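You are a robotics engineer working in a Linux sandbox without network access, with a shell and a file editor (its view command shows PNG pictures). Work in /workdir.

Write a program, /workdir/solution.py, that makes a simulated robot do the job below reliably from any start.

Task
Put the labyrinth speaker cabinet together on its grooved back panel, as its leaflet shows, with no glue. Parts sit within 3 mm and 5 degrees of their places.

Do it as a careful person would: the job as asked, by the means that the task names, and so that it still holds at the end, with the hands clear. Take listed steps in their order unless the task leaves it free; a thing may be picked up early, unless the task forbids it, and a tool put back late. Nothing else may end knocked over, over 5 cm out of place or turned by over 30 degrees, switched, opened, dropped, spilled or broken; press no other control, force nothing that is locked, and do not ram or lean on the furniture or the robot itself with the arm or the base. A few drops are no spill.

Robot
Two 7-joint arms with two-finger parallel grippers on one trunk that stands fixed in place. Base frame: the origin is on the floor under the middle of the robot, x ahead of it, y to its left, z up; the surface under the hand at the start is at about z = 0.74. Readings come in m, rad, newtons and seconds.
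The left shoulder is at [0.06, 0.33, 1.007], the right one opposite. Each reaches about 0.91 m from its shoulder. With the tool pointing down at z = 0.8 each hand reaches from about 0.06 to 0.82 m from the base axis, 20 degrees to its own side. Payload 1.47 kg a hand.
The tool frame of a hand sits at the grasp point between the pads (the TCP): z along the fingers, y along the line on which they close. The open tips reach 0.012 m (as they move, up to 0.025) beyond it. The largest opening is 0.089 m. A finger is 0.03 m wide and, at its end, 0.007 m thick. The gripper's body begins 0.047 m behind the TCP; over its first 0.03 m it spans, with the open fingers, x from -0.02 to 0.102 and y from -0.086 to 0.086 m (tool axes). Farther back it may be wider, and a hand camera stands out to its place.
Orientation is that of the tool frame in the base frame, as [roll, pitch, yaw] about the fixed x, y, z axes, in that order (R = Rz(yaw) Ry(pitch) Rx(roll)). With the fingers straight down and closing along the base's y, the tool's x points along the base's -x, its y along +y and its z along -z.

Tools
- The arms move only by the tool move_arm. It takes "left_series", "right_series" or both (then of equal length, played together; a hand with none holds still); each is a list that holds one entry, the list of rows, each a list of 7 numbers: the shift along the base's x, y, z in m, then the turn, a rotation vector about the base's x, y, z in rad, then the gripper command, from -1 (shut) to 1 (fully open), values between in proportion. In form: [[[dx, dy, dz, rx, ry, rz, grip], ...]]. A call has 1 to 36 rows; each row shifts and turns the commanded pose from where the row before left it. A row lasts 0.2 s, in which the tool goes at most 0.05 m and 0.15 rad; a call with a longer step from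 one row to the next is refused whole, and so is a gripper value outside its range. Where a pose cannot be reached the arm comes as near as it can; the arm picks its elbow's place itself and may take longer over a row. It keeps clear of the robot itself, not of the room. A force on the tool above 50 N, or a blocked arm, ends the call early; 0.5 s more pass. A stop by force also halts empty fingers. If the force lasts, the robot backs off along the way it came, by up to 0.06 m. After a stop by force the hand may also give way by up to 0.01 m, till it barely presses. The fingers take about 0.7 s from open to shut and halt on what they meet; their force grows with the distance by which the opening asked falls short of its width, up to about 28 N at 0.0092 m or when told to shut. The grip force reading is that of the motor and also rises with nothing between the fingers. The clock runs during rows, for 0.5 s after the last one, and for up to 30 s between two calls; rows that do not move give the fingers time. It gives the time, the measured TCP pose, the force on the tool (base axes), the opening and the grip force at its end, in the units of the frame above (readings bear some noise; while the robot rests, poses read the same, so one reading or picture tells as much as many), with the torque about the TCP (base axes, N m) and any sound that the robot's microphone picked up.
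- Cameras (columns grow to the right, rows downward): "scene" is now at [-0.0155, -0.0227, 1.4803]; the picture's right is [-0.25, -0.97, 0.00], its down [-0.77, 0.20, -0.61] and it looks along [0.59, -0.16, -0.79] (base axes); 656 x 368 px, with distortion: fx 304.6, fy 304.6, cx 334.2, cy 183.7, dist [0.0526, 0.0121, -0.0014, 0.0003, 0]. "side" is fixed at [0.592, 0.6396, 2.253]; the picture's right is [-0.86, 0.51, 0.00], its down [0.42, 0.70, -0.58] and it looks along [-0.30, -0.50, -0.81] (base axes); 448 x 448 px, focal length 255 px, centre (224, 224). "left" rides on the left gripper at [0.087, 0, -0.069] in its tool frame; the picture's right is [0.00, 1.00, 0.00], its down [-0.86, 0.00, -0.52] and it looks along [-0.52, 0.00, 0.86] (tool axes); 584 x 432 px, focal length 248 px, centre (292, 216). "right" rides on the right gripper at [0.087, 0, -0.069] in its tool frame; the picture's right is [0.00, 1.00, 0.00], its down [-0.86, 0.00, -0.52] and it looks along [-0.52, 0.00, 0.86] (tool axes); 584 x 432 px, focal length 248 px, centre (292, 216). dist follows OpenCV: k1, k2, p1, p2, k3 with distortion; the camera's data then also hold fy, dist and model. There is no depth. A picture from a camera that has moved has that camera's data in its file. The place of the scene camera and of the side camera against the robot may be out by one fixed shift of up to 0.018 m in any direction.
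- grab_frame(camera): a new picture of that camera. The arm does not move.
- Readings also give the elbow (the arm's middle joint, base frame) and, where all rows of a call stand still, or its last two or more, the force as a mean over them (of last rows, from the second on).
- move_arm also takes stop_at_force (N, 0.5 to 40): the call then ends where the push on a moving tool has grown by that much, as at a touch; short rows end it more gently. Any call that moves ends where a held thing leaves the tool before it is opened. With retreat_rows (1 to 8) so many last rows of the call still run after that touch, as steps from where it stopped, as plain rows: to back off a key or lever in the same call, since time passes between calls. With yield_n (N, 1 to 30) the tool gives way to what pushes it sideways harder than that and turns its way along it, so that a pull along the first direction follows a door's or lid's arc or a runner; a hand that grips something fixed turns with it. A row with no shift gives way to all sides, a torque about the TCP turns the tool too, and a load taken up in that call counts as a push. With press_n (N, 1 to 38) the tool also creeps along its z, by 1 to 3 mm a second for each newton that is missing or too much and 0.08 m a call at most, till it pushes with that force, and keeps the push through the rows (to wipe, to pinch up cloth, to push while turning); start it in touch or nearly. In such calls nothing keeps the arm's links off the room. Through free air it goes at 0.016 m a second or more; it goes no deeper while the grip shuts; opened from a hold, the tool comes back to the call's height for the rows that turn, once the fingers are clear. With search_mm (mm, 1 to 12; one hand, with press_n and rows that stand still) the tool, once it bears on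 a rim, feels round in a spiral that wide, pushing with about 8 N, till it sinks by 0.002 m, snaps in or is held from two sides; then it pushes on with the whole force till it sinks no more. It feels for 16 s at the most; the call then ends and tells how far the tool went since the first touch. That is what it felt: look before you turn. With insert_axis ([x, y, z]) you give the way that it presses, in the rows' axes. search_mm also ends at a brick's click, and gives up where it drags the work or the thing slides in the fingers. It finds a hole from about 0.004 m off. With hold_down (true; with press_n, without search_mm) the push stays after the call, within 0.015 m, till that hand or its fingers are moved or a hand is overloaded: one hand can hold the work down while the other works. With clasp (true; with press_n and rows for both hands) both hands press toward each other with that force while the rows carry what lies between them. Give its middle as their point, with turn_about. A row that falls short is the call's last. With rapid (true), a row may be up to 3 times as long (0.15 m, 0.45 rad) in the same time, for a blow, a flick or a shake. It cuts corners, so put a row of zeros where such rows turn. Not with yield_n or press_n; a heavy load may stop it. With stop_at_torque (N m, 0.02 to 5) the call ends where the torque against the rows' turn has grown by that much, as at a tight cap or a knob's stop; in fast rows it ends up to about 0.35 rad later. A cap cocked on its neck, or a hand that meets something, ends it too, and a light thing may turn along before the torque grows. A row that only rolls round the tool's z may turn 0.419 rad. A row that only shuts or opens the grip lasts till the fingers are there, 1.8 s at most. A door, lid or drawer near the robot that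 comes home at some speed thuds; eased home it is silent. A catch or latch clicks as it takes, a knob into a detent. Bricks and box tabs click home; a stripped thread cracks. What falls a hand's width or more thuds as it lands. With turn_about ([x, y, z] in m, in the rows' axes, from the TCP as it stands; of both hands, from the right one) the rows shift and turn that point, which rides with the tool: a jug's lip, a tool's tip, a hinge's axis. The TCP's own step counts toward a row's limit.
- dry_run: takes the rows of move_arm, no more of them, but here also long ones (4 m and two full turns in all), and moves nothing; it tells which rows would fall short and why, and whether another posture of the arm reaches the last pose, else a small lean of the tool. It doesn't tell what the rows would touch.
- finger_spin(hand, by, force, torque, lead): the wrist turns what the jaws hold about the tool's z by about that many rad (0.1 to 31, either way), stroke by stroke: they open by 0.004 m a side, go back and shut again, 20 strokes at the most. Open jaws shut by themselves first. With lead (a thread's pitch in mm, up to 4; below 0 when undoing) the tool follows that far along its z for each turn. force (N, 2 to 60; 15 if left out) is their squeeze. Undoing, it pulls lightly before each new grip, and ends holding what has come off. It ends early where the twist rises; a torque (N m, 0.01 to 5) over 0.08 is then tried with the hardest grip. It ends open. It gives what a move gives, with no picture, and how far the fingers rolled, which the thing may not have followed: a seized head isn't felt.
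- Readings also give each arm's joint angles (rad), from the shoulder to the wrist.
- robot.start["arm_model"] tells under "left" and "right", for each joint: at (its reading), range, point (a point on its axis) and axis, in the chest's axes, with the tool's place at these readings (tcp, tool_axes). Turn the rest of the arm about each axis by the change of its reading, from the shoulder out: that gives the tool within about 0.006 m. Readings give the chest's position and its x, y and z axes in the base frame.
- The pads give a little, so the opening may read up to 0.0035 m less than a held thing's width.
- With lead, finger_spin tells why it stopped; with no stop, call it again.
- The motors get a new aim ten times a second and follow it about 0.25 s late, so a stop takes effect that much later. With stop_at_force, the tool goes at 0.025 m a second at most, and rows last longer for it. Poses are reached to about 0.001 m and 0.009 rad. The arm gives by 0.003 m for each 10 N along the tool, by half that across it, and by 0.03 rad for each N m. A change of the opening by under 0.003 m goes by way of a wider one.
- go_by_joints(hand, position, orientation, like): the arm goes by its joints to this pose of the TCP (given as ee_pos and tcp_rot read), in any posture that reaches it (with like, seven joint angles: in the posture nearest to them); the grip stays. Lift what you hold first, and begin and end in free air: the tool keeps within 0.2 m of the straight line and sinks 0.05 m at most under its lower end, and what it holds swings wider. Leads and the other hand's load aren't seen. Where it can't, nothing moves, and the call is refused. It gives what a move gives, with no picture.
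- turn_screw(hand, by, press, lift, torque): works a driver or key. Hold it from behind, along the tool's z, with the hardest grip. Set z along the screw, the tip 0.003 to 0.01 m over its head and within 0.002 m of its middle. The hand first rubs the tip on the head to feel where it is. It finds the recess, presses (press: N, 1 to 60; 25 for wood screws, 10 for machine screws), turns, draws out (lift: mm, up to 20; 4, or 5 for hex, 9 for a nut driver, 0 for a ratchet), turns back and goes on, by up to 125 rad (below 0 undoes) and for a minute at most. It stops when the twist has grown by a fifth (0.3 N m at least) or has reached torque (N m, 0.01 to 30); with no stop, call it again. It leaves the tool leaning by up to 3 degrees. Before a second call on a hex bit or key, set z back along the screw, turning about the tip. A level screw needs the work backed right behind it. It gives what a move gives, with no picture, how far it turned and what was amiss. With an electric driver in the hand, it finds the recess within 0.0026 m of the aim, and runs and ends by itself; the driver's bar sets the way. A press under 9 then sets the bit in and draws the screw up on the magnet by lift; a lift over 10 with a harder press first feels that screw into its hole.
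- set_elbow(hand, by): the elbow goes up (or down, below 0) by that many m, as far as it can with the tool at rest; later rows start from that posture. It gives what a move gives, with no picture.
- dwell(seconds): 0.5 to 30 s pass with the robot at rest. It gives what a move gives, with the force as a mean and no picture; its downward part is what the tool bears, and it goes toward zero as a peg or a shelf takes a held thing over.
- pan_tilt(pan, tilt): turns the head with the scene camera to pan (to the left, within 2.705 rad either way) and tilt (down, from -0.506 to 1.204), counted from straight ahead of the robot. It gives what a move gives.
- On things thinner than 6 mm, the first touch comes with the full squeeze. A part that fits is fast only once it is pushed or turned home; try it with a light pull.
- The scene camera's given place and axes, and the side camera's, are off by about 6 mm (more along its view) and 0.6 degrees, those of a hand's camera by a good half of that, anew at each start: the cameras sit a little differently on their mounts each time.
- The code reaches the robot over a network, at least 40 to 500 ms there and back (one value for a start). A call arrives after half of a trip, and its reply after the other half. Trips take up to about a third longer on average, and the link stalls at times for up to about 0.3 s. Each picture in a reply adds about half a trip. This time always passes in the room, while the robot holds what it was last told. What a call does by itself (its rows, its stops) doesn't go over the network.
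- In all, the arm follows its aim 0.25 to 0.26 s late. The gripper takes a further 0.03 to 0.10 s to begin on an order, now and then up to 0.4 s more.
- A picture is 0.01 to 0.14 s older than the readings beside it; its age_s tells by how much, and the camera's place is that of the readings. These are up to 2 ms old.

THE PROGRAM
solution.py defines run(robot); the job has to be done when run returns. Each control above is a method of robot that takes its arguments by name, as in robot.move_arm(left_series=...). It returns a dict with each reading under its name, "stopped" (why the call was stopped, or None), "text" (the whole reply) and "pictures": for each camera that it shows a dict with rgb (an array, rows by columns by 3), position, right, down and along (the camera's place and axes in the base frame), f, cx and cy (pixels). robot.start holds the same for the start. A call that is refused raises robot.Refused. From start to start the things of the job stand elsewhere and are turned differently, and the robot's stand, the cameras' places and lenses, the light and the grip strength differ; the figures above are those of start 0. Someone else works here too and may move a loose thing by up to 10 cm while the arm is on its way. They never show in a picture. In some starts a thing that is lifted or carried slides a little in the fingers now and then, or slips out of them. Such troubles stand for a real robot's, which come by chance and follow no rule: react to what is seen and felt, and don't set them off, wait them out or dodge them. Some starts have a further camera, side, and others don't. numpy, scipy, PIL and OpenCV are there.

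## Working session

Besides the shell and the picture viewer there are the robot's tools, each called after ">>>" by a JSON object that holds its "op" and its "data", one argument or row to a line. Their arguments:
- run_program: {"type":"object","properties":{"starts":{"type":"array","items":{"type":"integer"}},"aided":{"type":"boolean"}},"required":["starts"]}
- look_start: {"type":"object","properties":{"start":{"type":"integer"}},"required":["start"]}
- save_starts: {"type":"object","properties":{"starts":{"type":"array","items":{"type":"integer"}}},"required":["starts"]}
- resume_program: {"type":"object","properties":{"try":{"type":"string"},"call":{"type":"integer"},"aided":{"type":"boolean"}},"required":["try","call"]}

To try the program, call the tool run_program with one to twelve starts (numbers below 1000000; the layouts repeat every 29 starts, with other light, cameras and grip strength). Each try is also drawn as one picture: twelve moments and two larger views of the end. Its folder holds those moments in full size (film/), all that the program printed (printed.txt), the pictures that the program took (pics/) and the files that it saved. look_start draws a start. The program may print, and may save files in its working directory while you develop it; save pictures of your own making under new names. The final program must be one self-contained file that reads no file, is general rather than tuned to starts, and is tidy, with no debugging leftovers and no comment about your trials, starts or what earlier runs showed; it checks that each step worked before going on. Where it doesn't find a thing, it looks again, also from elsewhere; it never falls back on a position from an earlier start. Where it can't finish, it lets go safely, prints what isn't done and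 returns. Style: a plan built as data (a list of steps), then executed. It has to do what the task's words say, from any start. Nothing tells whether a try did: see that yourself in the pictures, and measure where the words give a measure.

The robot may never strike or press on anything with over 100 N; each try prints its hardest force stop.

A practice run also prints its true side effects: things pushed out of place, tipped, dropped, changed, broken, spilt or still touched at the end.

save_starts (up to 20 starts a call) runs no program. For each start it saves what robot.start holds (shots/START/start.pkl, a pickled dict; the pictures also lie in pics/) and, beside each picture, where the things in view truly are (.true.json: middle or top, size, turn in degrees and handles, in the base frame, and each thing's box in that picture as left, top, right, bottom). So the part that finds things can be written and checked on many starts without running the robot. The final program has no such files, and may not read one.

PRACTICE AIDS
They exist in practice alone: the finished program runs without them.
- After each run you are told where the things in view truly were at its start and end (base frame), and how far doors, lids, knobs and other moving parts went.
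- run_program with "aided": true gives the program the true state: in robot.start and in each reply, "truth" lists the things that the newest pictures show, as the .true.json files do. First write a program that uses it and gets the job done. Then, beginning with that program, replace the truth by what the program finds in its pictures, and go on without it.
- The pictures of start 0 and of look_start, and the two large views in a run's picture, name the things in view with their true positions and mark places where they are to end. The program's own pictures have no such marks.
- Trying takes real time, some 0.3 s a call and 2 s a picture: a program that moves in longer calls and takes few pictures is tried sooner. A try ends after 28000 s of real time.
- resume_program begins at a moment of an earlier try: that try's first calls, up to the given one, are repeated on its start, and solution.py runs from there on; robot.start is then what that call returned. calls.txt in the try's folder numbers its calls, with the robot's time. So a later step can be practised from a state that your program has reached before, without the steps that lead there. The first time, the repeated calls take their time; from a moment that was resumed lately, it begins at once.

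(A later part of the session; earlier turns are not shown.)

```bash
cd /workdir && cat src/e_arm.py src/f_plan.py
```

```text
# ---------------------------------------------------------------- arms

WIDEST = 0.089
PRESS_DOWN = dict(insert_axis=[0, 0, -1])


class Arm:
    """One arm. T is the measured pose of its tool and aim the pose that it was last sent to."""

    def __init__(self, robot, name, report):
        self.robot, self.name, self.report = robot, name, report
        self.side = 1 if name == 'left' else -1
        self.shoulder = np.array([0.06, 0.33 * self.side, 1.007])
        self.parking = pose((0.5, 0.6 * self.side, 1.03), axes=tool_axes(150 * DEG * self.side))
        self.mount = CAMERA_MOUNT.copy()
        self.cast = 0.0
        self.read(robot.start)
        self.aim = self.T.copy()
        self.grip = WIDEST
        self.load = self.grasp = None

    def read(self, reply):
        def get(key):
            return np.array(reply[f'{self.name}_{key}'], float)

        self.T = pose(get('ee_pos'), axes=Rotation.from_euler('xyz', get('tcp_rot')).as_matrix())
        self.force = get('mean force' if f'{self.name}_mean force' in reply else 'contact_force')
        self.torque = get('torque')
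        self.opening = float(get('gripper_width'))
        self.joints = get('joint angles')

    def where(self, tools=None):
        return self.T if tools is None else tools[self.name]

    def wrist_offset(self, T):
        return T[..., :3, 3] - 0.247 * T[..., :3, 2] - self.shoulder

    def bearing(self, T):
        offset = self.wrist_offset(T)
        return np.arctan2(offset[..., 1], offset[..., 0])

    def wrist_angle(self, T):
        """Roughly the last joint's angle at this pose."""
        return wrap(self.side * (heading_of(T) - self.bearing(T)) - np.pi + 0.1)

    def spare_reach(self, T):
        """How far the arm is from being stretched at this pose."""
        offset = self.wrist_offset(T)
        along = (offset * T[..., :3, 2]).sum(-1)
        across = np.sqrt(np.maximum((offset ** 2).sum(-1) - along ** 2, 0))
        return 0.649 - np.hypot(along, across - 0.076)

    def strain(self, T):
        """How awkward these tool poses are for the arm; infinite where it cannot take them."""
        spare, wrist = self.spare_reach(T), np.abs(self.wrist_angle(T))
        lean = np.arccos(np.clip(-T[..., 2, 2], -1, 1))
        cost = 40 * np.maximum(0.06 - spare, 0) + 3 * np.maximum(wrist - 2.1, 0) + 2 * lean ** 2
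        near = np.hypot(*np.moveaxis(self.wrist_offset(T), -1, 0)[:2]) < 0.2
        return np.where((spare < 0.006) | (wrist > 2.65) | (lean > 66 * DEG) | near, np.inf, cost)

    def within_reach(self, T, spare=0.005):
        inward = -unit(self.wrist_offset(T) * (1, 1, 0))
        for _ in range(150):
            if self.spare_reach(T) >= spare:
                break
            T = shifted(T, inward * 2 * MM)
        return T

    def rows(self, poses):
        grip = float(np.clip(2 * self.grip / WIDEST - 1, -1, 1))
        rows = [[float(v) for v in np.concatenate(gap(a, b))] + [grip] for a, b in zip([self.aim] + poses, poses)]
        return {f'{self.name}_series': [rows]}

    def can_follow(self, poses):
        poses = poses[::-1][::len(poses) // 36 + 1][::-1]
        return 'fall short' not in self.robot.dry_run(**self.rows(poses))['text']

    def send(self, poses, still=2, **options):
        """Leads the tool through the poses, a row each. Returns why it stopped, or None."""
        path = [self.aim]
        for T in poses:
            shift, turn = gap(path[-1], T)
            count = int(max(np.linalg.norm(shift) / 0.049, np.linalg.norm(turn) / 0.149)) + 1
            path += [pose(T[:3, 3] - shift * s, axes=spin(-turn * s) @ T[:3, :3]) for s in np.arange(count)[::-1] / count]
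        path = path[1:] + path[-1:] * still
        for first in range(0, len(path), 36):
            batch = path[first:first + 36]
            stop = self.take(self.robot.move_arm(**self.rows(batch), **options), batch[-1], 'press_n' in options)
            if stop:
                return stop
        return None

    def take(self, reply, goal, pressed=False):
        """Takes in the reply to a move. Returns why the tool stopped short of its goal, or None."""
        self.report(reply)
        shift, turn = gap(self.T, goal)
        astray = not pressed and (np.linalg.norm(shift) > 8 * MM or np.linalg.norm(turn) > 0.05)
        stop = reply['stopped'] or ('fell short' if astray else None)
        there = np.linalg.norm(shift) < 1.5 * MM and np.linalg.norm(turn) < 0.015
        self.aim = goal if there and not stop and not pressed else self.T.copy()
        if self.load and ('left the tool' in str(stop) or self.opening < max(self.grasp.width - 5 * MM, 1.5 * MM)):
            raise Astray('has left the fingers', self.let_go())
        return stop

    def let_go(self):
        part, self.load = self.load, None
        part.pass_to(None)
        return part

    def line(self, start, goal, speed=0.04, laps=0):
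        heading, lean = heading_of(start), lean_of(start)
        turn, bend = wrap(heading_of(goal) - heading) + 2 * np.pi * laps, lean_of(goal) - lean
        shift = goal[:3, 3] - start[:3, 3]
        steps = max(np.linalg.norm(shift) / speed, (abs(turn) + np.linalg.norm(bend)) / min(0.14, 6 * speed))
        count = int(np.ceil(steps - 1e-3))
        return [pose(start[:3, 3] + shift * s, axes=tool_axes(heading + turn * s, lean + bend * s))
                for s in np.arange(1, count + 1) / max(count, 1)]

    def swing(self, start, goal):
        """The path to a pose, turning the way round that the wrist allows."""
        now = self.joints[6] + wrap(self.wrist_angle(start) - self.joints[6])
        turn = wrap(heading_of(goal) - heading_of(start)) - self.bearing(goal) + self.bearing(start)
        laps = np.round((self.wrist_angle(goal) - now - self.side * turn) / (2 * np.pi))
        return self.line(start, goal, laps=self.side * laps)

    def move(self, goal, speed=0.02, **options):
        return self.send(self.line(self.aim, goal, speed), **options)

    def feel(self, goal, force):
        """Goes slowly towards a pose, and tells whether something stopped it on the way."""
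        return self.move(goal, 0.004, still=1, stop_at_force=force) is not None

    def settle(self, goal, tolerance=0.6 * MM, lever=0.05, tries=4):
        """Goes to a pose and corrects it by the readings. Tells whether something stopped the tool."""
        if self.move(goal, 0.008, still=1, stop_at_force=6):
            return True
        for _ in range(tries):
            shift, turn = gap(self.T, goal)
            if max(np.linalg.norm(shift), lever * np.linalg.norm(turn)) < tolerance:
                break
            self.aim = pose(goal[:3, 3] - 0.8 * shift, axes=spin(-0.8 * turn) @ goal[:3, :3])
            self.send([goal], still=1)
        return False

    def at_ease(self):
        """Whether the elbow is up and a little out, so that all joints have room."""
        return -0.5 < self.joints[2] < 1.0

    def fly(self, goal):
        """Goes by the joints, through free air, into an easy posture at the pose or else on the way there."""
        ahead = pose((0.55, 0.25 * self.side, 1.0), axes=DOWNWARD)
        ahead[:3, :3] = tool_axes(heading_of(goal) + self.bearing(ahead) - self.bearing(goal))
        for T in (goal, ahead, self.parking):
            posture = [-self.side * self.bearing(T) - 0.3, 0.6, 0.4, 1.7, -0.2, 1.2, self.wrist_angle(T)]
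            try:
                return self.take(self.robot.go_by_joints(
                    hand=self.name, position=T[:3, 3].tolist(), like=[float(angle) for angle in posture],
                    orientation=Rotation.from_matrix(T[:3, :3]).as_euler('xyz').tolist()), T)
            except self.robot.Refused:
                continue
        return None

    def set_grip(self, opening):
        self.grip = opening
        return self.send([], still=3)


# ---------------------------------------------------------------- choosing grasps

@dataclass(frozen=True, eq=False)
class Grasp:
    """The tool's pose T on a part. Only a fitting grasp serves to put the part in its place, and only
    a square one to take it over. A part that is gripped askew may stay wider by the slack."""
    T: np.ndarray
    width: float
    opening: float
    cost: float
    fitting: bool
    square: bool
    slack: float = 0.0

    def hand(self, opening):
        """Points on the hand while it closes from this opening."""
        points, shut = gripper_points(opening), gripper_points(self.width)
        return np.vstack([points, shut[shut[:, 2] > points[:, 2].max()]])


def pinches(shape, closing, approach, anchors, depth, pitches, spare, cost=0.0, fitting=False, width=None):
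    """Grasps whose fingers enter at the anchors (mm) and reach so deep, pitched about the pads."""
    width = width or 2 * shape.half[closing]
    found = []
    for anchor in np.array(anchors) * MM:
        pads = anchor + np.array(approach) * depth * MM / 2
        for pitch, flip in grid(pitches, (1, -1)):
            z, y = spin(AXES[closing] * pitch * DEG) @ approach, AXES[closing] * flip
            T = pose(pads + z * (depth * MM / 2 - finger_reach(width)), axes=np.stack([np.cross(y, z), y, z], 1))
            body = gripper_points(width)[gripper_points(width)[:, 2] < -0.04]
            if box_distance(apply(T, body), np.eye(4), shape.half).min() > 5 * MM:
                off_centre = np.linalg.norm(np.cross(anchor, approach))
                found.append(Grasp(T, width, width + spare * MM, cost + abs(pitch) / 60 + 15 * off_centre,
                                   fitting, pitch == 0))
    return found


@lru_cache(None)
def gripper_points(opening):
    """Points on the gripper and the wrist, in the tool frame."""
    clouds = []
    for T, half in gripper_boxes(opening) + [(pose((0, 0, -0.24)), np.array([0.055, 0.055, 0.07]))]:
        spacing = 8 * MM if T[2, 3] > -0.03 else 16 * MM if T[2, 3] > -0.1 else 32 * MM
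        clouds.append(apply(T, box_skin(half, spacing)))
    return np.vstack(clouds)


def board_grasps(shape):
    x, y, z = shape.half / MM
    along = [s for s in (0, 12, -12, 26, -26, 45, -45) if abs(s) < x - 12]
    grasps = pinches(shape, 1, -UP, [(s, 0, z) for s in along], 25, (0, 15, -15, 30, -30), 18, fitting=True)
    grasps += pinches(shape, 1, -AXES[0], [(x, 0, 0)], 25, (0, 30, -30), 18, cost=1.5)
    flat = [(s, y, 0) for s in (0, 28, -28)]
    for depth, pitches, cost in ((2 * y - 1.5, (0,), 1), (2 * y - 4, (0,), 2), (2 * y - 6.5, (20, -20), 3)):
        grasps += pinches(shape, 2, -AXES[1], flat, depth, pitches, 16, cost)
    if shape is LONG_WALL:
        grasps += pinches(shape, 1, UP, [(s, 0, -z) for s in along[::2]], 25, (0, 30, -30), 18, cost=1)
    return grasps


def damper_grasps():
    pitches = (0, 15, -15, 30, -30, 45, -45, 60, -60)
    return (pinches(DAMPER, 1, -UP, [(0, 0, 23)], 30, pitches, 16, fitting=True)
            + pinches(DAMPER, 1, -AXES[0], [(19.5, 0, 0)], 28, pitches[:7], 16)
            + pinches(DAMPER, 0, -UP, [(0, 0, 23)], 30, pitches, 18))


def dowel_grasps():
    grasps = pinches(DOWEL, 1, -UP, [(0, 0, 15)], 12, (0, 12, -12, 24, -24), 16, fitting=True)
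    grasps += pinches(DOWEL, 1, -AXES[0], [(3, 0, 19)], 5, (0,), 12)
    grasps += pinches(DOWEL, 2, -AXES[0], [(3, 0, 0), (3, 7, 0), (3, 13.5, 0)], 5, (0,), 8, cost=3)
    across = pinches(DOWEL, 1, -AXES[0], [(3, 0, 0), (3, 0, 10)], 5, (0,), 8, cost=3)
    for grasp, skew in [(grasp, skew * DEG) for grasp in across[:2] for skew in (15, -15, 30, -30, 50, -50, 70, -70)]:
        length, width = np.abs(spin(UP * skew)[:2, :2]) @ (0.03, 0.006)
        T, slack = grasp.T @ pose(yaw=skew) @ pose((0.0165 - length / 2, 0, 0)), width - grasp.width
        grasps.append(replace(grasp, T=T, opening=grasp.opening + slack, cost=5 + abs(skew), square=False, slack=slack))
    return grasps + across


def baffle_grasps():
    return [grasp for depth, cost in ((22, 0), (15, 0.5), (10.5, 1))
            for grasp in pinches(BAFFLE, 0, -UP, [(109.35, 0, 6)], depth, (0,), 13, cost, True, 21.3 * MM)]


def turns(*vectors):
    return [pose(axes=spin(np.array(v) * DEG)) for v in vectors]


@dataclass
class Handling:
    """How a kind of part may be held, the turns that leave it alike, and how it may be set down.
    Only the first so many of those turns serve to put it in its place."""
    grasps: list
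    symmetries: list
    stances: list
    fitting_turns: int = 8


FLIPS = turns((0, 0, 0), (0, 0, 180), (180, 0, 0), (0, 180, 0))
HANDLING = {
    DIVIDER: Handling(board_grasps(DIVIDER), FLIPS, FLIPS[:1]),
    SHORT_WALL: Handling(board_grasps(SHORT_WALL), FLIPS, FLIPS[:1]),
    LONG_WALL: Handling(board_grasps(LONG_WALL), FLIPS[:2], FLIPS[:1]),
    DAMPER: Handling(damper_grasps(), [a @ b for a in FLIPS for b in turns((0, 0, 0), (90, 0, 0))],
                     turns((0, 0, 0), (0, 90, 0))),
    DOWEL: Handling(dowel_grasps(), [a @ b for a in turns(*[(0, 0, k) for k in range(0, 180, 30)]) for b in FLIPS],
                    turns((0, 90, 0)), 4),
    BAFFLE: Handling(baffle_grasps(), FLIPS[:1], turns((0, 0, 0), (0, 0, 180))),
}


class Clutter:
    """A map of how deep each point of the table lies within things that are not part of the kit."""
    origin, cell, size = np.array([0.3, -0.7]), 0.005, (170, 260)

    def __init__(self, sights):
        cells = grid(*map(np.arange, self.size), [0]) * self.cell + np.r_[self.origin, TABLE]
        free, seen = np.zeros((2, len(cells)), bool)
        for sight in sights:
            row, column, shows = sight.locate(apply(inverse(sight.camera), cells))
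            warmth = cv2.GaussianBlur(sight.view.warmth, (0, 0), 1)[row, column] - sight.view.arm.cast
            usable = ~sight.hidden[row, column]
            free |= usable & (warmth < 0.06) & ~sight.glare[row, column]
            seen |= usable & shows & ~sight.covered[row, column]
        taken = (~free & (seen | (cells[:, 0] > 0.85))).reshape(self.size).astype(np.uint8)
        taken = cv2.morphologyEx(cv2.morphologyEx(taken, cv2.MORPH_OPEN, np.ones((5, 5))), cv2.MORPH_CLOSE, np.ones((7, 7)))
        self.depth = (cv2.distanceTransform(taken, cv2.DIST_L2, 3) - cv2.distanceTransform(1 - taken, cv2.DIST_L2, 3)) * self.cell

    def depth_at(self, points):
        index = np.clip((points[..., :2] - self.origin) / self.cell + 0.5, 0, np.array(self.size) - 1).astype(int)
        return self.depth[index[..., 0], index[..., 1]]

    def cost(self, points):
        """Reaching over clutter costs a little, and much where it is low enough to touch what leans back."""
        depth, height = self.depth_at(points), points[..., 2] - TABLE
        over = np.where(height < 0.26, depth + 0.01, 0).max(-1)
        return 25 * np.maximum(over, 0) + 400 * np.maximum((depth + 0.003 - 0.5 * height).max(-1), 0)


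def clearance(points, bodies):
    """For each cloud of points, its distance from the table and the bodies, up to 3 cm."""
    nearest = np.minimum(points[..., 2].min(-1) - TABLE, 0.03)
    for body in bodies:
        T, half = body.where(), body.shape.half
        near = (np.abs(points - T[:3, 3]) < np.abs(T[:3, :3]) @ half + 0.03).all(-1)
        distance = np.full(near.shape, np.inf)
        distance[near] = box_distance(points[near], T, half)
        nearest = np.minimum(nearest, distance.min(-1))
    return nearest


SET_DOWN_COST, HANDOVER_COST = 7.0, 12.0


class Planner:
    """Finds the cheapest way for the hands to get a part to one of its entries. An entry is a list
    of poses of the part that one hand must be able to pass through, with a fitting grasp if so asked."""

    def __init__(self, bench, part, entries, fitting=True):
        self.bench, self.part = bench, part
        self.handling = HANDLING[part.shape]
        self.symmetries = np.array(self.handling.symmetries)
        self.obstacles = [body for body in bench.bodies if part not in (body, body.carrier)]
        self.grasps = list(self.handling.grasps)
        if isinstance(part.carrier, Arm):
            self.grasps.append(replace(part.carrier.grasp, T=inverse(part.T), square=False))
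        self.own = np.array([grasp.cost for grasp in self.grasps])
        self.direct = {arm: self.entry_costs(arm, entries, fitting) for arm in bench.arms}
        self.value = {arm: self.direct[arm].min((1, 2)) for arm in bench.arms}
        self.stands = self.meetings = None

    def hand_costs(self, arm, tools, hand, usable=True):
        """The costs of bringing the points of a hand to the tool poses."""
        cost = np.where(usable, arm.strain(tools), np.inf)
        usable = np.isfinite(cost)
        if usable.any():
            points = apply(tools[usable], hand)
            room = clearance(points, self.obstacles)
            cost[usable] += (np.where(room < 0.7 * MM, np.inf, 2 * np.maximum(1 - room / (7 * MM), 0) ** 2)
                             + self.bench.clutter.cost(points))
        return cost

    def costs(self, arm, poses, spare=None, fitting=False):
        """The costs of holding the part at the poses, by grasp, pose and symmetry."""
        turned, fits = np.array(poses)[:, None] @ self.symmetries, np.arange(len(self.symmetries)) < self.handling.fitting_turns
        return np.array([self.hand_costs(arm, turned @ grasp.T, grasp.hand(grasp.width + spare if spare else grasp.opening),
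                                         (fits & grasp.fitting) | (not fitting)) for grasp in self.grasps])

    def entry_costs(self, arm, entries, fitting):
        return np.stack([self.costs(arm, entry, 8 * MM, fitting).mean(1) for entry in entries], 1)

    def pick_costs(self):
        """The costs of picking the part up, by hand, grasp and symmetry."""
        tools = self.part.where() @ self.symmetries @ np.array([grasp.T for grasp in self.grasps])[:, None]
        return np.array([self.costs(arm, [self.part.where()])[:, 0] + self.bench.bad_luck(arm, tools)
                         for arm in self.bench.arms]) + self.own[:, None]

    def clear_shifts(self):
        """The shifts, shortest first, by which the part can slide without pushing anything."""
        T, shape = self.part.where(), self.part.shape
        skin, long_way = apply(T, shape.skin), T[:3, shape.half.argmax()]
        others = [(b.where(), b.shape.half) for b in self.obstacles if self.part.distance_from(b) < 0.16]
        directions = spin(np.outer(np.arange(12) * 30 * DEG, UP)) @ unit(long_way * (1, 1, 0))
        for length, direction in product((0.012, 0.025, 0.05, 0.09, 0.15), directions):
            path = skin + np.linspace(0, length, 8)[:, None, None] * direction
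            rooms = [box_distance(path, *other).min(1) for other in others] + [-self.bench.clutter.depth_at(path).max(1)]
            if all(room.min() > min(room[0], 2 * MM) - MM for room in rooms) and path[-1, :, 0].min() > 0.27:
                yield direction * length

    def choose_drag(self):
        """How to drag a lying part by its top to where it can be picked up: hand, tool pose and shift, or None."""
        T, shape, hand, options = self.part.where(), self.part.shape, gripper_points(0), []
        if shape.depth_below(T) > shape.half.min() + 0.015:
            return None
        long_way = T[:3, shape.half.argmax()] * shape.half.max()
        presses = {arm: np.array([pressing(T[:3, 3] + long_way * along + UP * shape.half.min(), heading, arm, lean)
                                  for along, heading, lean in grid((0, 0.6, -0.6), np.arange(24) * 15 * DEG, (0, 0.35, 0.7))])
                   for arm in self.bench.arms}
        for shift in self.clear_shifts():
            if options and np.linalg.norm(shift) > np.linalg.norm(options[0][3]) + 0.03:
                break
            picking = min((self.costs(arm, [shifted(T, shift)]).min((1, 2)) + self.own).min() for arm in presses)
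            for arm, tools in presses.items() if np.isfinite(picking) else ():
                costs = np.max([self.hand_costs(arm, pose(shift * s) @ tools, hand) for s in (0, 0.5, 1)], axis=0)
                costs += 30 * np.linalg.norm(apply(tools, [UP * finger_reach(0)])[:, 0] - T[:3, 3], axis=1)
                if np.isfinite(costs.min()):
                    options.append((costs.min() + picking, arm, tools[costs.argmin()], shift))
        return min(options, key=lambda option: option[0])[1:] if options else None

    def in_the_way(self):
        """The fewest other parts that have to go, from the top down, before the part can be picked up."""
        everything = self.obstacles
        near = [b for b in everything if b.shape in HANDLING and self.part.distance_from(b) < 0.06]
        for count in range(4):
            options = []
            for group in combinations(near, count):
                self.obstacles = [body for body in everything if body not in group]
                options.append((self.pick_costs().min() + sum(8 * b.shape.half[0] for b in group), group))
            cost, group = min(options, key=lambda option: option[0], default=(np.inf, ()))
            if np.isfinite(cost):
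                return sorted(group, key=lambda b: -b.where()[2, 3])
        raise Astray('lies where the fingers cannot get at it', self.part)

    def find_meetings(self, place):
        """For each hand and grasp, the ways to offer the part: (cost, other grasp, symmetry, pose)."""
        meetings = {arm: [[] for _ in self.grasps] for arm in self.bench.arms}
        for i, given in enumerate(self.grasps):
            boxes = gripper_boxes(given.opening)
            for j, taken in enumerate(self.grasps):
                tools = self.symmetries @ taken.T
                chosen = np.flatnonzero(taken.square & (np.abs(tools[:, :3, 2] @ given.T[:3, 2] + 0.1) < 0.45))
                points = apply(inverse(given.T) @ tools[chosen], gripper_points(taken.opening))
                rooms = np.min([box_distance(points, T, half).min(-1) for T, half in boxes], axis=0)
                for k, room in zip(chosen[rooms > 3 * MM], rooms[rooms > 3 * MM]):
                    for giver, taker in (self.bench.arms, self.bench.arms[::-1]):
                        poses = offers(given.T, tools[k], giver, place)
                        cost = giver.strain(poses @ given.T) + taker.strain(poses @ tools[k]) + max(2 - room / 0.006, 0)
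                        meetings[giver][i].append((cost.min(), j, k, poses[cost.argmin()]))
        return meetings

    def allow_regrasps(self, handovers):
        """Lowers the value of each grasp by what setting the part down or handing it over can gain."""
        arms = self.bench.arms
        if self.stands is None:
            self.stands = self.bench.free_stands(self.part)
            self.standing = {arm: self.costs(arm, self.stands) for arm in arms}
        if handovers and self.meetings is None:
            self.meetings = self.find_meetings(np.r_[self.stands[0][:2, 3], 0.92])
        for _ in range(3):
            self.onward = SET_DOWN_COST + np.min([(self.standing[arm].min(2) + (self.own + self.value[arm])[:, None])
                                                  [:len(self.handling.grasps)].min(0) for arm in arms], axis=0)
            for arm in arms:
                self.value[arm] = np.minimum(self.value[arm], (self.standing[arm].min(2) + self.onward).min(1))
                for i in range(len(self.grasps)) if self.meetings else ():
                    self.value[arm][i] = min(self.value[arm][i], self.best_meeting(arm, i)[0])

    def best_meeting(self, arm, i):
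        value = self.value[self.bench.other(arm)]
        options = [(cost + HANDOVER_COST + self.own[j] + value[j], j, k, T) for cost, j, k, T in self.meetings[arm][i]]
        return min(options, key=lambda option: option[0], default=(np.inf,))

    def widen_until(self, total):
        for limit, handovers in ((SET_DOWN_COST + 3, False), (SET_DOWN_COST + HANDOVER_COST + 3, True)):
            if total() > limit:
                self.allow_regrasps(handovers)
        if not np.isfinite(total()):
            raise Blocked('cannot be held in any useful way', self.part)

    def choose_pick(self):
        """The hand, the grasp and the symmetry with which to pick the part up."""
        arms, costs = self.bench.arms, self.pick_costs()
        if not np.isfinite(costs.min()):
            raise Blocked('is hemmed in', self.part)

        def totals():
            return costs + np.array([self.value[arm] for arm in arms])[..., None]

        self.widen_until(lambda: totals().min())
        a, i, k = np.unravel_index(totals().argmin(), costs.shape)
        return arms[a], self.grasps[i], self.symmetries[k]

    def choose_move(self):
        """What the hand that holds the part does next, as the name of a move and its arguments."""
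        arm = self.part.carrier
        direct = self.direct[arm][-1]
        self.widen_until(lambda: self.value[arm][-1] - 4)
        if direct.min() <= self.value[arm][-1]:
            entry, k = np.unravel_index(direct.argmin(), direct.shape)
            return 'enter', self.symmetries[k], entry
        costs = self.standing[arm][-1] + self.onward[:, None]
        if self.meetings is None or costs.min() <= self.best_meeting(arm, -1)[0]:
            stand, k = np.unravel_index(costs.argmin(), costs.shape)
            return 'set down', self.symmetries[k], self.stands[stand]
        _, j, k, T = self.best_meeting(arm, -1)
        return 'hand over', self.symmetries[k], (self.grasps[j], T @ self.symmetries[k])


def pressing(point, heading, arm, lean):
    """The tool pose, leaning towards the arm's shoulder, at which the shut fingertips touch the point."""
    axes = tool_axes(heading, np.cross(unit((point - arm.shoulder) * (1, 1, 0)), UP) * lean)
    tips = gripper_points(0) @ axes.T
    return pose(point - tips[tips[:, 2] < tips[:, 2].min() + MM].mean(0), axes=axes)


def offers(given, taken, giver, place):
    """Poses of a part at which two hands with these grasps lean alike, each from its own side."""
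    down, across = unit(given[:3, 2] + taken[:3, 2]), unit(given[:3, 2] - taken[:3, 2])
    own = np.stack([across, down, np.cross(across, down)], 1)
    poses = []
    for yaw in (0, 0.5, -0.5):
        pointing = spin(UP * yaw) @ (0, -giver.side, 0)
        axes = np.stack([pointing, -UP, np.cross(pointing, -UP)], 1) @ own.T
        poses.append(pose(place - axes @ (given[:3, 3] + taken[:3, 3]) / 2, axes=axes))
    return np.array(poses)
```

```bash
cd /workdir && sed -n 1,300p src/g_bench.py
```

```text
# ---------------------------------------------------------------- the bench: looking, moving, picking

KIT = [(PANEL, 0.0075, []), (BAFFLE, 0.034, []), (RACK, 0.01, IN_RACK), (BLOCK, 0.01, IN_BLOCK),
       (DAMPER, 0.023, []), (DAMPER, 0.023, [])]
SURVEY_EYES = {'left': [(0.47, 0.01, 1.18), (0.65, 0.19, 1.15), (0.67, 0.37, 1.15)],
               'right': [(0.47, -0.05, 1.18), (0.65, -0.25, 1.15), (0.62, -0.47, 1.15)]}
SURVEY_SHIFTS = [(0, 0, 0), (-0.05, 0.07, -0.04), (-0.08, -0.07, 0.03)]
# Heading from the arm's bearing, pitch, distance, and where the camera aims beside the panel's middle.
CALIBRATION_LOOKS = [(30, 10, 0.26, (0, 0.11, 0)), (100, 0, 0.17, (0, -0.06, 0)), (170, 15, 0.22, (-0.03, 0.1, 0)),
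                     (200, -15, 0.19, (0, 0, 0)), (250, 0, 0.25, (0, -0.11, 0))]
OPEN_AIR_X = 0.77
STEEP, SLANTING = 13 * DEG, -13 * DEG
FAINT_DOWEL, PLAIN_DOWEL = 0.2, 0.42


def looking_at(point, heading, pitch, distance):
    """The tool pose whose camera sees the point from that distance, clear of the fingers."""
    axes = spin(UP * heading) @ spin((0, pitch, 0)) @ DOWNWARD
    camera = pose(axes=axes) @ CAMERA_MOUNT
    return pose(point - unit(camera[:3, 2] - 0.2 * camera[:3, 1]) * distance - camera[:3, 3], axes=axes)


def broadside(dowel):
    """The pitch of a look that shows a dowel's length."""
    return SLANTING if abs(dowel.T[2, 2]) > 0.7 else STEEP


class Bench:
    def __init__(self, robot):
        self.robot = robot
        self.arms = [Arm(robot, name, self.report) for name in ('left', 'right')]
        self.bodies, self.missing, self.failed_grasps, self.hemmed_in = [], [], [], []
        self.panel = self.clutter = None
        self.searched_in_vain = False

    def report(self, reply):
        for arm in self.arms:
            arm.read(reply)

    def other(self, arm):
        return self.arms[arm is self.arms[0]]

    def riders(self, body):
        return [other for other in self.bodies if other.carrier is body]

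    # -------- moving

    def bulk(self, arm):
        """Points on the hand and its load, in the tool frame."""
        points = gripper_points(WIDEST if arm.grip > 0.07 else 0.03)
        return np.vstack([points, apply(arm.load.T, arm.load.shape.corners)]) if arm.load else points

    def above_all(self, arm, T):
        """The pose raised till the hand and its load pass over everything, and within reach."""
        points = self.bulk(arm)
        tops = [apply(b.where(), b.shape.corners)[:, 2].max() for b in self.bodies if not b.in_hand()]
        lack = max(tops + [0.81]) + 0.02 - apply(T, points)[:, 2].min()
        return arm.within_reach(raised(T, max(lack, 0)))

    def route(self, arm, goal):
        """The paths up, over and down to a pose, which turn only where there is room."""
        start, end = self.above_all(arm, arm.aim), self.above_all(arm, goal)
        turning = np.linalg.norm(gap(start, end)[1]) > 0.4
        limit = OPEN_AIR_X - np.linalg.norm(self.bulk(arm)[:, :2], axis=1).max()
        first, last = [shifted(T, AXES[0] * min(limit - T[0, 3], 0) * turning) for T in (start, end)]
        rise = arm.line(arm.aim, start, 0.02) + [start] + arm.line(start, first)
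        over = [self.above_all(arm, T) for T in arm.swing(first, last)] or [last]
        return rise, over, arm.line(last, end) + [end] + arm.line(end, goal, 0.02)

    def travel(self, arm, goal, alone=True):
        if alone:
            self.park(self.other(arm))
        rise, over, sink = self.route(arm, goal)
        stop = None
        if not (arm.at_ease() or arm.load) or not arm.can_follow(rise + over + sink):
            first, last = [arm.within_reach(raised(T, max(0.98 - T[2, 3], 0)), 0.02) for T in (rise[-1], over[-1])]
            stop = arm.send(rise + arm.line(rise[-1], first)) or arm.fly(last)
            rise, over, sink = self.route(arm, goal)
        stop = stop or arm.send(rise + over + sink)
        if stop:
            self.failed_grasps.append((arm, goal))
            raise Trouble(f'the {arm.name} arm did not get there: {stop}')

    def park(self, arm):
        if np.linalg.norm(gap(arm.aim, arm.parking)[0]) > 0.1:
            self.travel(arm, arm.parking, alone=False)

    def bad_luck(self, arm, tools):
        """An extra cost for tool poses near those that have failed."""
        cost = np.zeros(tools.shape[:-2])
        for hand, T in self.failed_grasps:
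            near = np.linalg.norm(tools[..., :3, 3] - T[:3, 3], axis=-1) < 0.09
            cost += 3 * (hand is arm) * near * (np.abs(tools[..., :3, :3] - T[:3, :3]).max((-1, -2)) < 0.15)
        return cost

    # -------- looking

    def picture(self, arm):
        return View(arm, self.robot.grab_frame(camera=arm.name)['pictures'][arm.name], self.arms)

    def look(self, arm, T, alone=True):
        self.travel(arm, self.above_all(arm, arm.within_reach(T, 0.02)), alone)
        return self.picture(arm)

    def survey(self, aside=(0, 0, 0)):
        """Pictures of the whole table from above."""
        views = []
        for arm in self.arms:
            if not arm.load:
                arm.grip = WIDEST
                axes = spin(UP * arm.side * 90 * DEG) @ spin((0, 20 * DEG, 0)) @ DOWNWARD
                views += [self.look(arm, pose(eye - axes @ CAMERA_MOUNT[:3, 3] + aside, axes=axes))
                          for eye in SURVEY_EYES[arm.name]]
        return views

    def calibrate(self):
        """Finds how each camera sits on its hand, by looking at the panel from all round."""
        views, middle = [], self.panel.T[:3, 3]
        for arm in self.arms[::-1]:
            for turn, pitch, distance, aside in CALIBRATION_LOOKS:
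                heading = arm.bearing(pose(middle, axes=DOWNWARD)) + arm.side * turn * DEG
                views.append(self.look(arm, looking_at(middle + spin(UP * heading) @ aside, heading, pitch * DEG, distance)))
        fit(self.panel, views, self.bodies, ON_TABLE, (12, 10, 8, 6, 4, 3, 2, 1.5, 1.5), self.arms)
        checks = [fit(replace(self.panel), [view], self.bodies, SEATED * 1e-2, (1.5,)) for view in views]
        if min(check.support for check in checks if check.count > 100) < 0.45:
            raise Trouble('does not show alike from all sides', self.panel)

    def search(self, body, riders, views, area=BENCH):
        """Looks for a body that stands as before, at any place and turn. Tells whether it was found."""
        shape = composite(body.shape, [(r.shape, r.T) for r in riders]) if riders else body.shape
        sights = [Sight(view, self.bodies) for view in views]
        step = np.clip(shape.half.max() / 12, 5 * MM, 8 * MM)
        poses, scores = climb(shape, scatter(shape, body.T[:3, :3], body.T[2, 3], sights, step, area), sights, step)
        if not len(poses) or scores[0] < 0.4:
            return False
        body.T = poses[0]
        self.bodies += [body] + riders
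        fit(body, views, self.bodies, reaches=(4, 3, 2, 1.5))
        return True

    def find_kit(self):
        """Looks for the whole kit, if need be anew from elsewhere."""
        for aside in SURVEY_SHIFTS:
            try:
                return self.make_out_kit(self.survey(aside))
            except Trouble as trouble:
                print(trouble)
                self.bodies = []
        raise Trouble('the kit cannot be found')

    def make_out_kit(self, views):
        for arm in self.arms:
            arm.mount = CAMERA_MOUNT.copy()
            warmth = np.concatenate([view.warmth[:245].ravel() for view in views if view.arm is arm])
            arm.cast = np.median(warmth[np.abs(warmth) < 0.3])
        for shape, height, riders in KIT:
            body = Body(shape, pose(UP * (TABLE + height)))
            if not self.search(body, [Body(s, T.copy(), body, SEATED if s is DOWEL else ON_TABLE) for s, T in riders], views):
                raise Trouble(f'found no {shape.name}')
            if shape is PANEL:
                self.panel = body
                fit(body, views, self.bodies, ON_TABLE, (8, 6, 4, 3, 2), self.arms)
                self.calibrate()
            if shape is BAFFLE:
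                self.bodies.append(Body(REST, body.T @ UNDER_BAFFLE))
        self.clutter = Clutter([Sight(view, self.bodies) for view in views])

    def refit(self, body, views, least=0.5):
        """Corrects a body's pose by the pictures; it is missing if they do not show it there."""
        before = body.T.copy()
        for reaches in ((5, 3, 2, 1.5, 1.5), (14, 10, 7, 5, 3, 2, 1.5, 1.5)):
            body.T = before.copy()
            if fit(body, views, self.bodies, body.play, reaches).support >= least:
                return
        body.T = before
        raise Trouble('is not where it was', body)

    def sight_dowel(self, part, views):
        """Corrects the pose of a loose dowel by close pictures, and tells whether they show it."""
        sights = [Sight(view, [b for b in self.bodies if b is not part]) for view in views]
        yaws = np.arange(0, np.pi, 0.15) if abs(part.T[2, 2]) < 0.2 else [0]
        turned = [turned_about(part.T[:3, 3], UP * yaw) @ part.T for yaw in yaws]
        shifts = grid(range(-16, 17, 2), range(-16, 17, 2), [0]) * MM
        nearby = np.array([shifted(T, shift) for T in turned for shift in shifts])
        poses, scores = climb(DOWEL, nearby, sights, 3 * MM, ANY_WAY if part.play is FREE else LEVEL, 10)
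        if scores[0] > PLAIN_DOWEL:
            part.T = min(poses[0] @ np.array(FLIPS), key=lambda T: np.linalg.norm(gap(T, part.T)[1]))
        return scores[0] > PLAIN_DOWEL

    def check_hold(self, part, views):
        """Corrects a held part's pose by the pictures, allowing that it has slid or has only seemed to."""
        before, fits = part.T, []
        slides = np.outer(np.r_[0, 3:16:1.5], unit(-part.carrier.T[2, :3] * (1, 0, 1)))
        if part.shape is DOWEL:
            slides = np.outer((0, 3, -3, 6, -6), before[:3, 2] * (1, 0, 1))
        play = IN_HAND * (1, 1, 1, 5 if part.shape is BAFFLE else 1, 1, 1)
        gripped = pose(inverse(part.carrier.grasp.T)[:3, 3], axes=before[:3, :3])
        starts = [(T, 0, (2, 1.5, 1.5)) for T in (before, gripped)]
        starts += [(shifted(before, slide * MM), 0.06 * slide.any(), (8, 5, 3, 2, 1.5, 1.5)) for slide in slides]
        for start, doubt, reaches in starts:
            part.T = start
            result = fit(part, views, self.bodies, play, reaches)
            doubt += min(40 * np.linalg.norm(gap(start, part.T)[0]), 0.15)
            fits.append((result.merit - doubt, result.support, part.T))
        _, support, part.T = max(fits, key=lambda entry: entry[0])
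        if support < 0.6 and fit(part, views, self.bodies, np.array(FREE) / 2, (5, 3, 2, 1.5, 1.5)).support < 0.65:
            part.T = before
            raise Astray('has moved in the fingers', part)

    def check_seat(self, board, views):
        """Corrects the pose of a board on the panel by whether its ends are in the groove or on the rim."""
        if board.shape not in BOARDS or board.carrier is not self.panel:
            return
        before, fits = board.T, []
        flat = pose(np.r_[before[:2, 3], BOARD_HEIGHT], axes=board.shape.laid_flat(before))
        for first, second in grid(*[(0, GROOVE_DEPTH / 2)] * 2):
            board.T = raised(flat, first + second) @ twist(np.r_[0, 0, 0, 0, (first - second) / board.shape.half[0], 0])
            result = fit(board, views, self.bodies, ON_RIM, (4, 3, 2, 1.5, 1.5))
            fits.append((result.merit - 0.06 * (first + second > 0), result, board.T))
        _, result, T = max(fits, key=lambda entry: entry[0])
        changed = abs(T[2, 3] - before[2, 3]) > 2 * MM and result.count >= 60 and result.support > 0.6
        board.T = T if changed else before

    # -------- finding things again

    def look_around(self, point, distance=0.28, pitch=STEEP):
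        """Pictures of a place from three sides."""
        arm = min((a for a in self.arms if not a.load), key=lambda a: np.linalg.norm(point - a.shoulder))
        arm.grip = WIDEST
        bearing = arm.bearing(pose(point, axes=DOWNWARD))
        looks = [looking_at(point, bearing + arm.side * turn * DEG, lean, distance)
                 for turn, lean in ((70, pitch), (165, min(pitch, 0)), (260, pitch))]
        return [self.look(arm, T) for T in looks[::1 if arm.joints[6] < 0 else -1]]

    def lose(self, body):
        riders = self.riders(body)
        body.pass_to(None)
        self.bodies = [b for b in self.bodies if b is not body and b not in riders]
        self.missing.append((body, riders))

    def audit(self, views, point, suspect=None):
        """Corrects the poses of all that stands near the point, and gives up as missing what is not there."""
        for body in sorted(self.bodies, key=lambda b: b.carrier is not None):
            faint = body.shape is REST or (body.shape is DOWEL and getattr(body.carrier, 'shape', None) is not BLOCK)
            far = np.linalg.norm((body.where()[:3, 3] - point)[:2]) > 0.16
            if faint or far or body not in self.bodies or body.in_hand():
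                continue
            self.check_seat(body, views)
            before = body.T
            result = fit(body, views, self.bodies, body.play, (3, 2, 1.5))
            if result.count < 100 or result.support < 0.6:
                body.T = before
            if result.count >= 60 and result.support < (0.6 if body is suspect else 0.35):
                self.lose(body)

    def guesses(self, part, sights, area):
        """The likeliest poses of a fallen part with their scores: first those lying flat, then those leaning."""
        shape, last = part.shape, part.T[None]
        terrain, step = Terrain(self.bodies), np.clip(shape.half.max() / 8, 3 * MM, 12 * MM)
        for leaning, spacing in ((False, step), (True, 1.5 * step)):
            places = grid(np.arange(*area[:, 0], spacing), np.arange(*area[:, 1], spacing))
            poses = strew(shape, terrain, sights, places[self.clutter.depth_at(places) < 0.004], spacing, leaning)
            if shape is DOWEL:
                low = poses[:, 2, 3] - DOWEL.depth_below(poses) < TABLE + 0.065
                yield climb(shape, poses[low], sights, step, ANY_WAY if leaning else LEVEL, 60)
            else:
                yield climb(shape, np.concatenate([poses, last]), sights, step, ANY_WAY, 60)

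    def search_fallen(self, part, views, area):
        """Looks for a board or damper that may lie in any way. Returns the pictures if they show it."""
        shape, terrain, fits = part.shape, Terrain(self.bodies), []
        for poses, scores in self.guesses(part, [Sight(view, self.bodies) for view in views], area):
            for T, score in zip(poses[scores > 0.2][:4], scores):
                for flip in [flip for flip in FLIPS if (T @ flip)[2, 2] > 0] if shape is BAFFLE else FLIPS[:1]:
                    part.T = T @ flip
                    for play, bonus in ((FREE, 0), (ON_TABLE, 0.04)):
                        result = fit(part, views, self.bodies, play, (5, 3, 2, 1.5, 1.5))
                        if result.support > 0.55:
                            fits.append((result.merit + 0.2 * score + bonus, result.support, part.T, play))
                        part.T = terrain.bedded(shape, part.T)
            fits.sort(key=lambda entry: -entry[0])
            if fits and fits[0][1] > 0.8:
                break
        if fits:
            part.T, part.play = fits[0][2:]
            part.T[2, 3] = max(part.T[2, 3], TABLE + shape.depth_below(part.T))
            self.find_holes(part, views)
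        return views if fits else None

    def search_dowel(self, part, views, area):
        """Looks for a dowel, and returns the close pictures that confirm it. One that
        fell right over its hole in the block is felt for there first."""
        for block, (_, T) in [(b, hole) for b in self.bodies if b.shape is BLOCK for hole in IN_BLOCK]:
            last, *others = [np.linalg.norm((block.T @ T - S)[:2, 3]) for S in [part.T]
                             + [b.where() for b in self.riders(block)] + [S for _, S in self.failed_grasps]]
            if last < 0.01 and min(others, default=1) > 0.02:
                part.T, part.carrier, part.play = T, block, SEATED
                return views
```

```bash
cd /workdir && sed -n 300,540p src/g_bench.py
```

```text
                return views
        sights = [Sight(view, self.bodies) for view in views]
        for play, (poses, scores) in zip((ON_TABLE, FREE)[:1 + self.searched_in_vain], self.guesses(part, sights, area)):
            for T in distinct(DOWEL, poses[scores > FAINT_DOWEL], scores[scores > FAINT_DOWEL], 3, 0.03, True)[0]:
                part.T, part.play = T, play
                close = self.look_around(T[:3, 3], 0.17, broadside(part))
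                if self.sight_dowel(part, close) and rate(DOWEL, part.T[None], sights, 0) > FAINT_DOWEL / 2:
                    return close
        return None

    def find_holes(self, part, views):
        """Turns the pose of a long wall over if its holes are on the other edge, and tells whether it did."""
        same, other = [sum(view.hole_darkness(part, part.where(view.tools) @ flip, self.bodies)
                           for view in views) for flip in FLIPS[::2]]
        if part.shape is LONG_WALL and other > same:
            part.T = part.T @ FLIPS[2]
            return True
        return False

    def seek(self, views, area):
        """Searches an area in the pictures for all that is missing."""
        for body, riders in list(self.missing):
            last = body.T
            if body.shape not in HANDLING:
                found = self.search(body, riders, views, area)
            elif found := (self.search_dowel if body.shape is DOWEL else self.search_fallen)(body, views, area):
                body.sightings = tuple(found)
                self.bodies += [body] + riders
            if found:
                self.missing.remove((body, riders))
            else:
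                body.T = last

    def withdraw(self, arm):
        """Takes a hand up and out of the work."""
        if not arm.load and arm.grip < arm.opening - 3 * MM:
            arm.set_grip(min(arm.opening + 0.01, WIDEST))
        if self.above_all(arm, arm.aim)[2, 3] > arm.aim[2, 3] + MM:
            arm.feel(arm.within_reach(backed(arm.aim, 0.02)), 12)
            arm.move(self.above_all(arm, arm.aim))

    def unload(self, arm):
        """Sets down what a hand holds, however that lies in the fingers."""
        self.withdraw(arm)
        if arm.load:
            part = arm.load
            stands = self.free_stands(part, stances=[pose(axes=part.shape.laid_flat(DOWNWARD @ part.T[:3, :3]))])
            self.set_down(part, min(stands, key=lambda T: arm.strain(T @ inverse(part.T))), blind=True)

    def recover(self, trouble):
        """After a setback, clears the hands and finds out anew where things are."""
        body = trouble and trouble.body
        if isinstance(trouble, (Astray, Blocked)) and body.in_hand():
            self.unload(body.carrier)
        elif isinstance(trouble, Blocked):
            return self.set_free(body)
        loose_dowel = body and body.shape is DOWEL and (body.sightings or not body.carrier)
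        if body in self.bodies and (isinstance(trouble, Astray) or loose_dowel):
            self.lose(body)
        for arm in self.arms:
            self.withdraw(arm)
        if body and not self.missing:
            point = np.r_[body.where()[:2, 3], TABLE + 0.03]
            self.audit(self.look_around(point), point, body)
        return self.find_missing()

    def find_missing(self):
        """Looks where things were last, then all over the table, then into the cabinet and under the baffle."""
        for pitch in (STEEP, SLANTING):
            if self.missing:
                self.search_around(self.missing[0][0].T[:2, 3], pitch)
        for aside in SURVEY_SHIFTS:
            if self.missing:
                self.seek(self.survey(aside), BENCH)
        for end in (-0.06, 0.06):
            if self.missing and self.panel in self.bodies:
                self.search_around(apply(self.panel.T, (end, 0, 0))[:2])
        for baffle in [b for b in self.bodies if b.shape is BAFFLE and self.missing and self.panel in self.bodies]:
            before = replace(baffle)
            self.put_aside(baffle, before)
            self.search_around(before.where()[:2, 3])
        self.searched_in_vain = bool(self.missing)
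        if self.missing:
            raise Trouble('is nowhere to be seen', self.missing[0][0])

    def search_around(self, place, pitch=STEEP):
        point = np.r_[place, TABLE + 0.03]
        views = self.look_around(point, pitch=pitch)
        self.seek(views, np.clip(place + np.array([[-0.13], [0.13]]), *BENCH))
        self.audit(views, point)

    def set_free(self, part):
        """Drags a part to where the fingers can get at it, or else takes away what is in their way."""
        planner, clearing = Planner(self, part, [[part.where()]]), Body(CLEARING, pose(part.where()[:3, 3]))
        self.hemmed_in.append(part)
        if drag := self.hemmed_in.count(part) % 3 and planner.choose_drag():
            return self.drag(part, *drag)
        for other in planner.in_the_way() + [part]:
            self.put_aside(other, clearing)

    def drag(self, part, arm, tool, shift):
        arm.grip = 0
        self.travel(arm, self.above_all(arm, tool))
        arm.feel(raised(tool, -0.01), 2)
        start = arm.aim
        arm.send([start] * 4 + arm.line(start, shifted(start, shift), 0.005), press_n=5, **PRESS_DOWN)
        self.lose(part)
        part.T = shifted(part.T, gap(start, arm.T)[0])
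        arm.move(self.above_all(arm, arm.aim))

    def clear_hands(self):
        for task, arm in [(task, arm) for task in (self.unload, self.park) for arm in self.arms]:
            try:
                task(arm)
            except (Trouble, self.robot.Refused) as trouble:
                print(f'The {arm.name} hand is not clear: {trouble}')

    # -------- picking and setting down

    def close_on(self, arm, part, grasp):
        """From the look at a part to holding it."""
        tool = part.where() @ grasp.T
        arm.move(backed(tool, 0.035), still=0)
        stopped = arm.feel(tool, 6) or arm.settle(tool, min(grasp.width / 12, MM), tries=3) or arm.set_grip(0)
        if stopped or not -4.5 * MM < arm.opening - grasp.width < 2 * MM + grasp.slack:
            self.failed_grasps.append((arm, tool))
            arm.set_grip(grasp.opening)
            arm.feel(arm.within_reach(backed(tool, 0.06)), 12)
            raise Trouble('does not come between the fingers', part)
        if isinstance(part.carrier, Arm):
            part.carrier.load = None
        for dowel in [b for b in self.bodies if b.shape is DOWEL and b.carrier is part.carrier is self.panel]:
            if dowel is not part and dowel.distance_from(part) < -MM:
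                dowel.pass_to(part)
        part.pass_to(arm)
        nominal = inverse(grasp.T)
        shift, turn = gap(nominal, part.T)
        part.T = pose(nominal[:3, 3] + shift * (1, 0, 1), axes=spin(turn * (0, 1, 0)) @ nominal[:3, :3])
        arm.load, arm.grasp = part, grasp

    def pick(self, part, arm, grasp, symmetry):
        """Picks a part up, unless a close look shows it so far off that the grasp has to be chosen anew."""
        part.T = part.T @ symmetry
        arm.grip, expected = grasp.opening, part.where()
        if part.shape is DOWEL and not part.carrier:
            view = self.look(arm, looking_at(expected[:3, 3], heading_of(expected @ grasp.T), broadside(part), 0.16))
            if not self.sight_dowel(part, [view, *part.sightings[:2 * (part.play is FREE)]]):
                raise Astray('is not where it was', part)
        self.travel(arm, arm.within_reach(backed(expected @ grasp.T, 0.075)))
        view = self.picture(arm)
        if part.carrier:
            self.refit(part.carrier, [view])
        if part.shape is not DOWEL:
            self.refit(part, [view, *part.sightings])
        shift, turn = gap(expected, part.where())
        if np.linalg.norm(shift) > 6 * MM or np.linalg.norm(turn) > 8 * DEG:
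            return
        self.close_on(arm, part, grasp)
        part.play, part.sightings = ON_TABLE, ()
        if arm.feel(arm.within_reach(raised(arm.aim, 0.016), 0.002), 15):
            raise Trouble('is caught', part)

    def release(self, arm):
        """Opens the fingers a little and draws them back along themselves."""
        arm.set_grip(max(arm.grasp.width, arm.opening) + 0.01)
        arm.feel(backed(arm.aim, 0.012), 8)
        arm.move(arm.within_reach(backed(arm.aim, 0.06)))

    def free_stands(self, part, *avoid, stances=None):
        """Poses at which a part could stand clear of all else: the baffle on its rest or the rack, if it can."""
        shape, found = part.shape, []
        others = [b for b in self.bodies if part not in (b, b.carrier)] + [Body(CABINET, self.panel.T), *avoid]
        floors = [(apply(b.where(), grid(*[np.linspace(-1, 1, 9)] * 2, [1]) * (b.shape.half - (0.02, 0.02, 0))), b)
                  for base in (REST, RACK) for b in others if b.shape is base and shape is BAFFLE]
        floors.append((grid(np.arange(0.33, 0.7, 0.03), np.arange(-0.39, 0.4, 0.03), [TABLE]), None))
        for places, base in floors:
            for stance, yaw in product(stances or HANDLING[shape].stances, np.arange(6) * 30 * DEG):
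                poses = np.array([pose(p + UP * shape.depth_below(stance), yaw) @ stance for p in places])
                points = apply(poses, shape.skin[::1 + len(shape.skin) // 300])
                room = np.min([box_distance(points, b.where(), b.shape.half).min(1) for b in others if b is not base]
                              + [-self.clutter.depth_at(points).max(1), points[..., 0].min(1) - 0.27], axis=0)
                aside = np.linalg.norm(places[:, :2] - (base.where()[:2, 3] if base else (0.46, 0)), axis=1)
                merit = 3 * np.minimum(room, 0.07) - aside * (6 if base else 0.5)
                found += list(distinct(shape, poses[room > 0.025], merit[room > 0.025], 3, 0.1)[0])
            if found:
                return found
        raise Trouble('has no free place to be set down on', part)

    def set_down(self, part, stand, blind=False):
        arm = part.carrier
        self.travel(arm, self.above_all(arm, stand @ inverse(part.T)))
        if not blind and part.shape is not DOWEL:
            self.check_hold(part, [self.picture(arm)])
        tool = stand @ inverse(part.T)
        arm.move(raised(tool, 0.05 if blind else 0.015))
        arm.feel(raised(tool, -0.004), 3)
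        arm.let_go()
        self.release(arm)
        part.T = pose(np.r_[part.T[:2, 3], stand[2, 3]], axes=stand[:3, :3])

    def hand_over(self, part, grasp, offer):
        giver, taker = part.carrier, self.other(part.carrier)
        self.travel(giver, offer @ inverse(part.T))
        taker.grip = grasp.opening
        self.travel(taker, backed(part.where() @ grasp.T, 0.12), alone=False)
        taker.move(backed(part.where() @ grasp.T, 0.07))
        self.check_hold(part, [self.picture(taker), self.picture(giver)])
        self.close_on(taker, part, grasp)
        giver.set_grip(giver.grasp.opening)
        giver.move(backed(giver.aim, 0.1))

    def deliver(self, part, entries, fitting=True):
        """Gets the part into a hand that can take it through one of the entries, and returns that one's index."""
        for _ in range(8):
            planner = Planner(self, part, entries, fitting)
            if not isinstance(part.carrier, Arm):
                self.pick(part, *planner.choose_pick())
                continue
            move, symmetry, target = planner.choose_move()
            part.T = part.T @ inverse(symmetry)
            if move == 'enter':
                return target
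            if move == 'set down':
                self.set_down(part, target)
            else:
                self.hand_over(part, *target)
        raise Trouble('does not come into the right grasp', part)

    def make_room(self, parts):
        """With both hands free, puts aside those of the parts that reach into the space of the cabinet."""
        for part in sorted(parts, key=lambda b: -b.where()[2, 3]):
            if part.distance_from(Body(CABINET, self.panel.T)) < 0.015 and not any(arm.load for arm in self.arms):
                self.put_aside(part)

    def put_aside(self, part, *avoid):
        stands = self.free_stands(part, *avoid)
        self.set_down(part, stands[self.deliver(part, [[T] for T in stands], fitting=False)])
```

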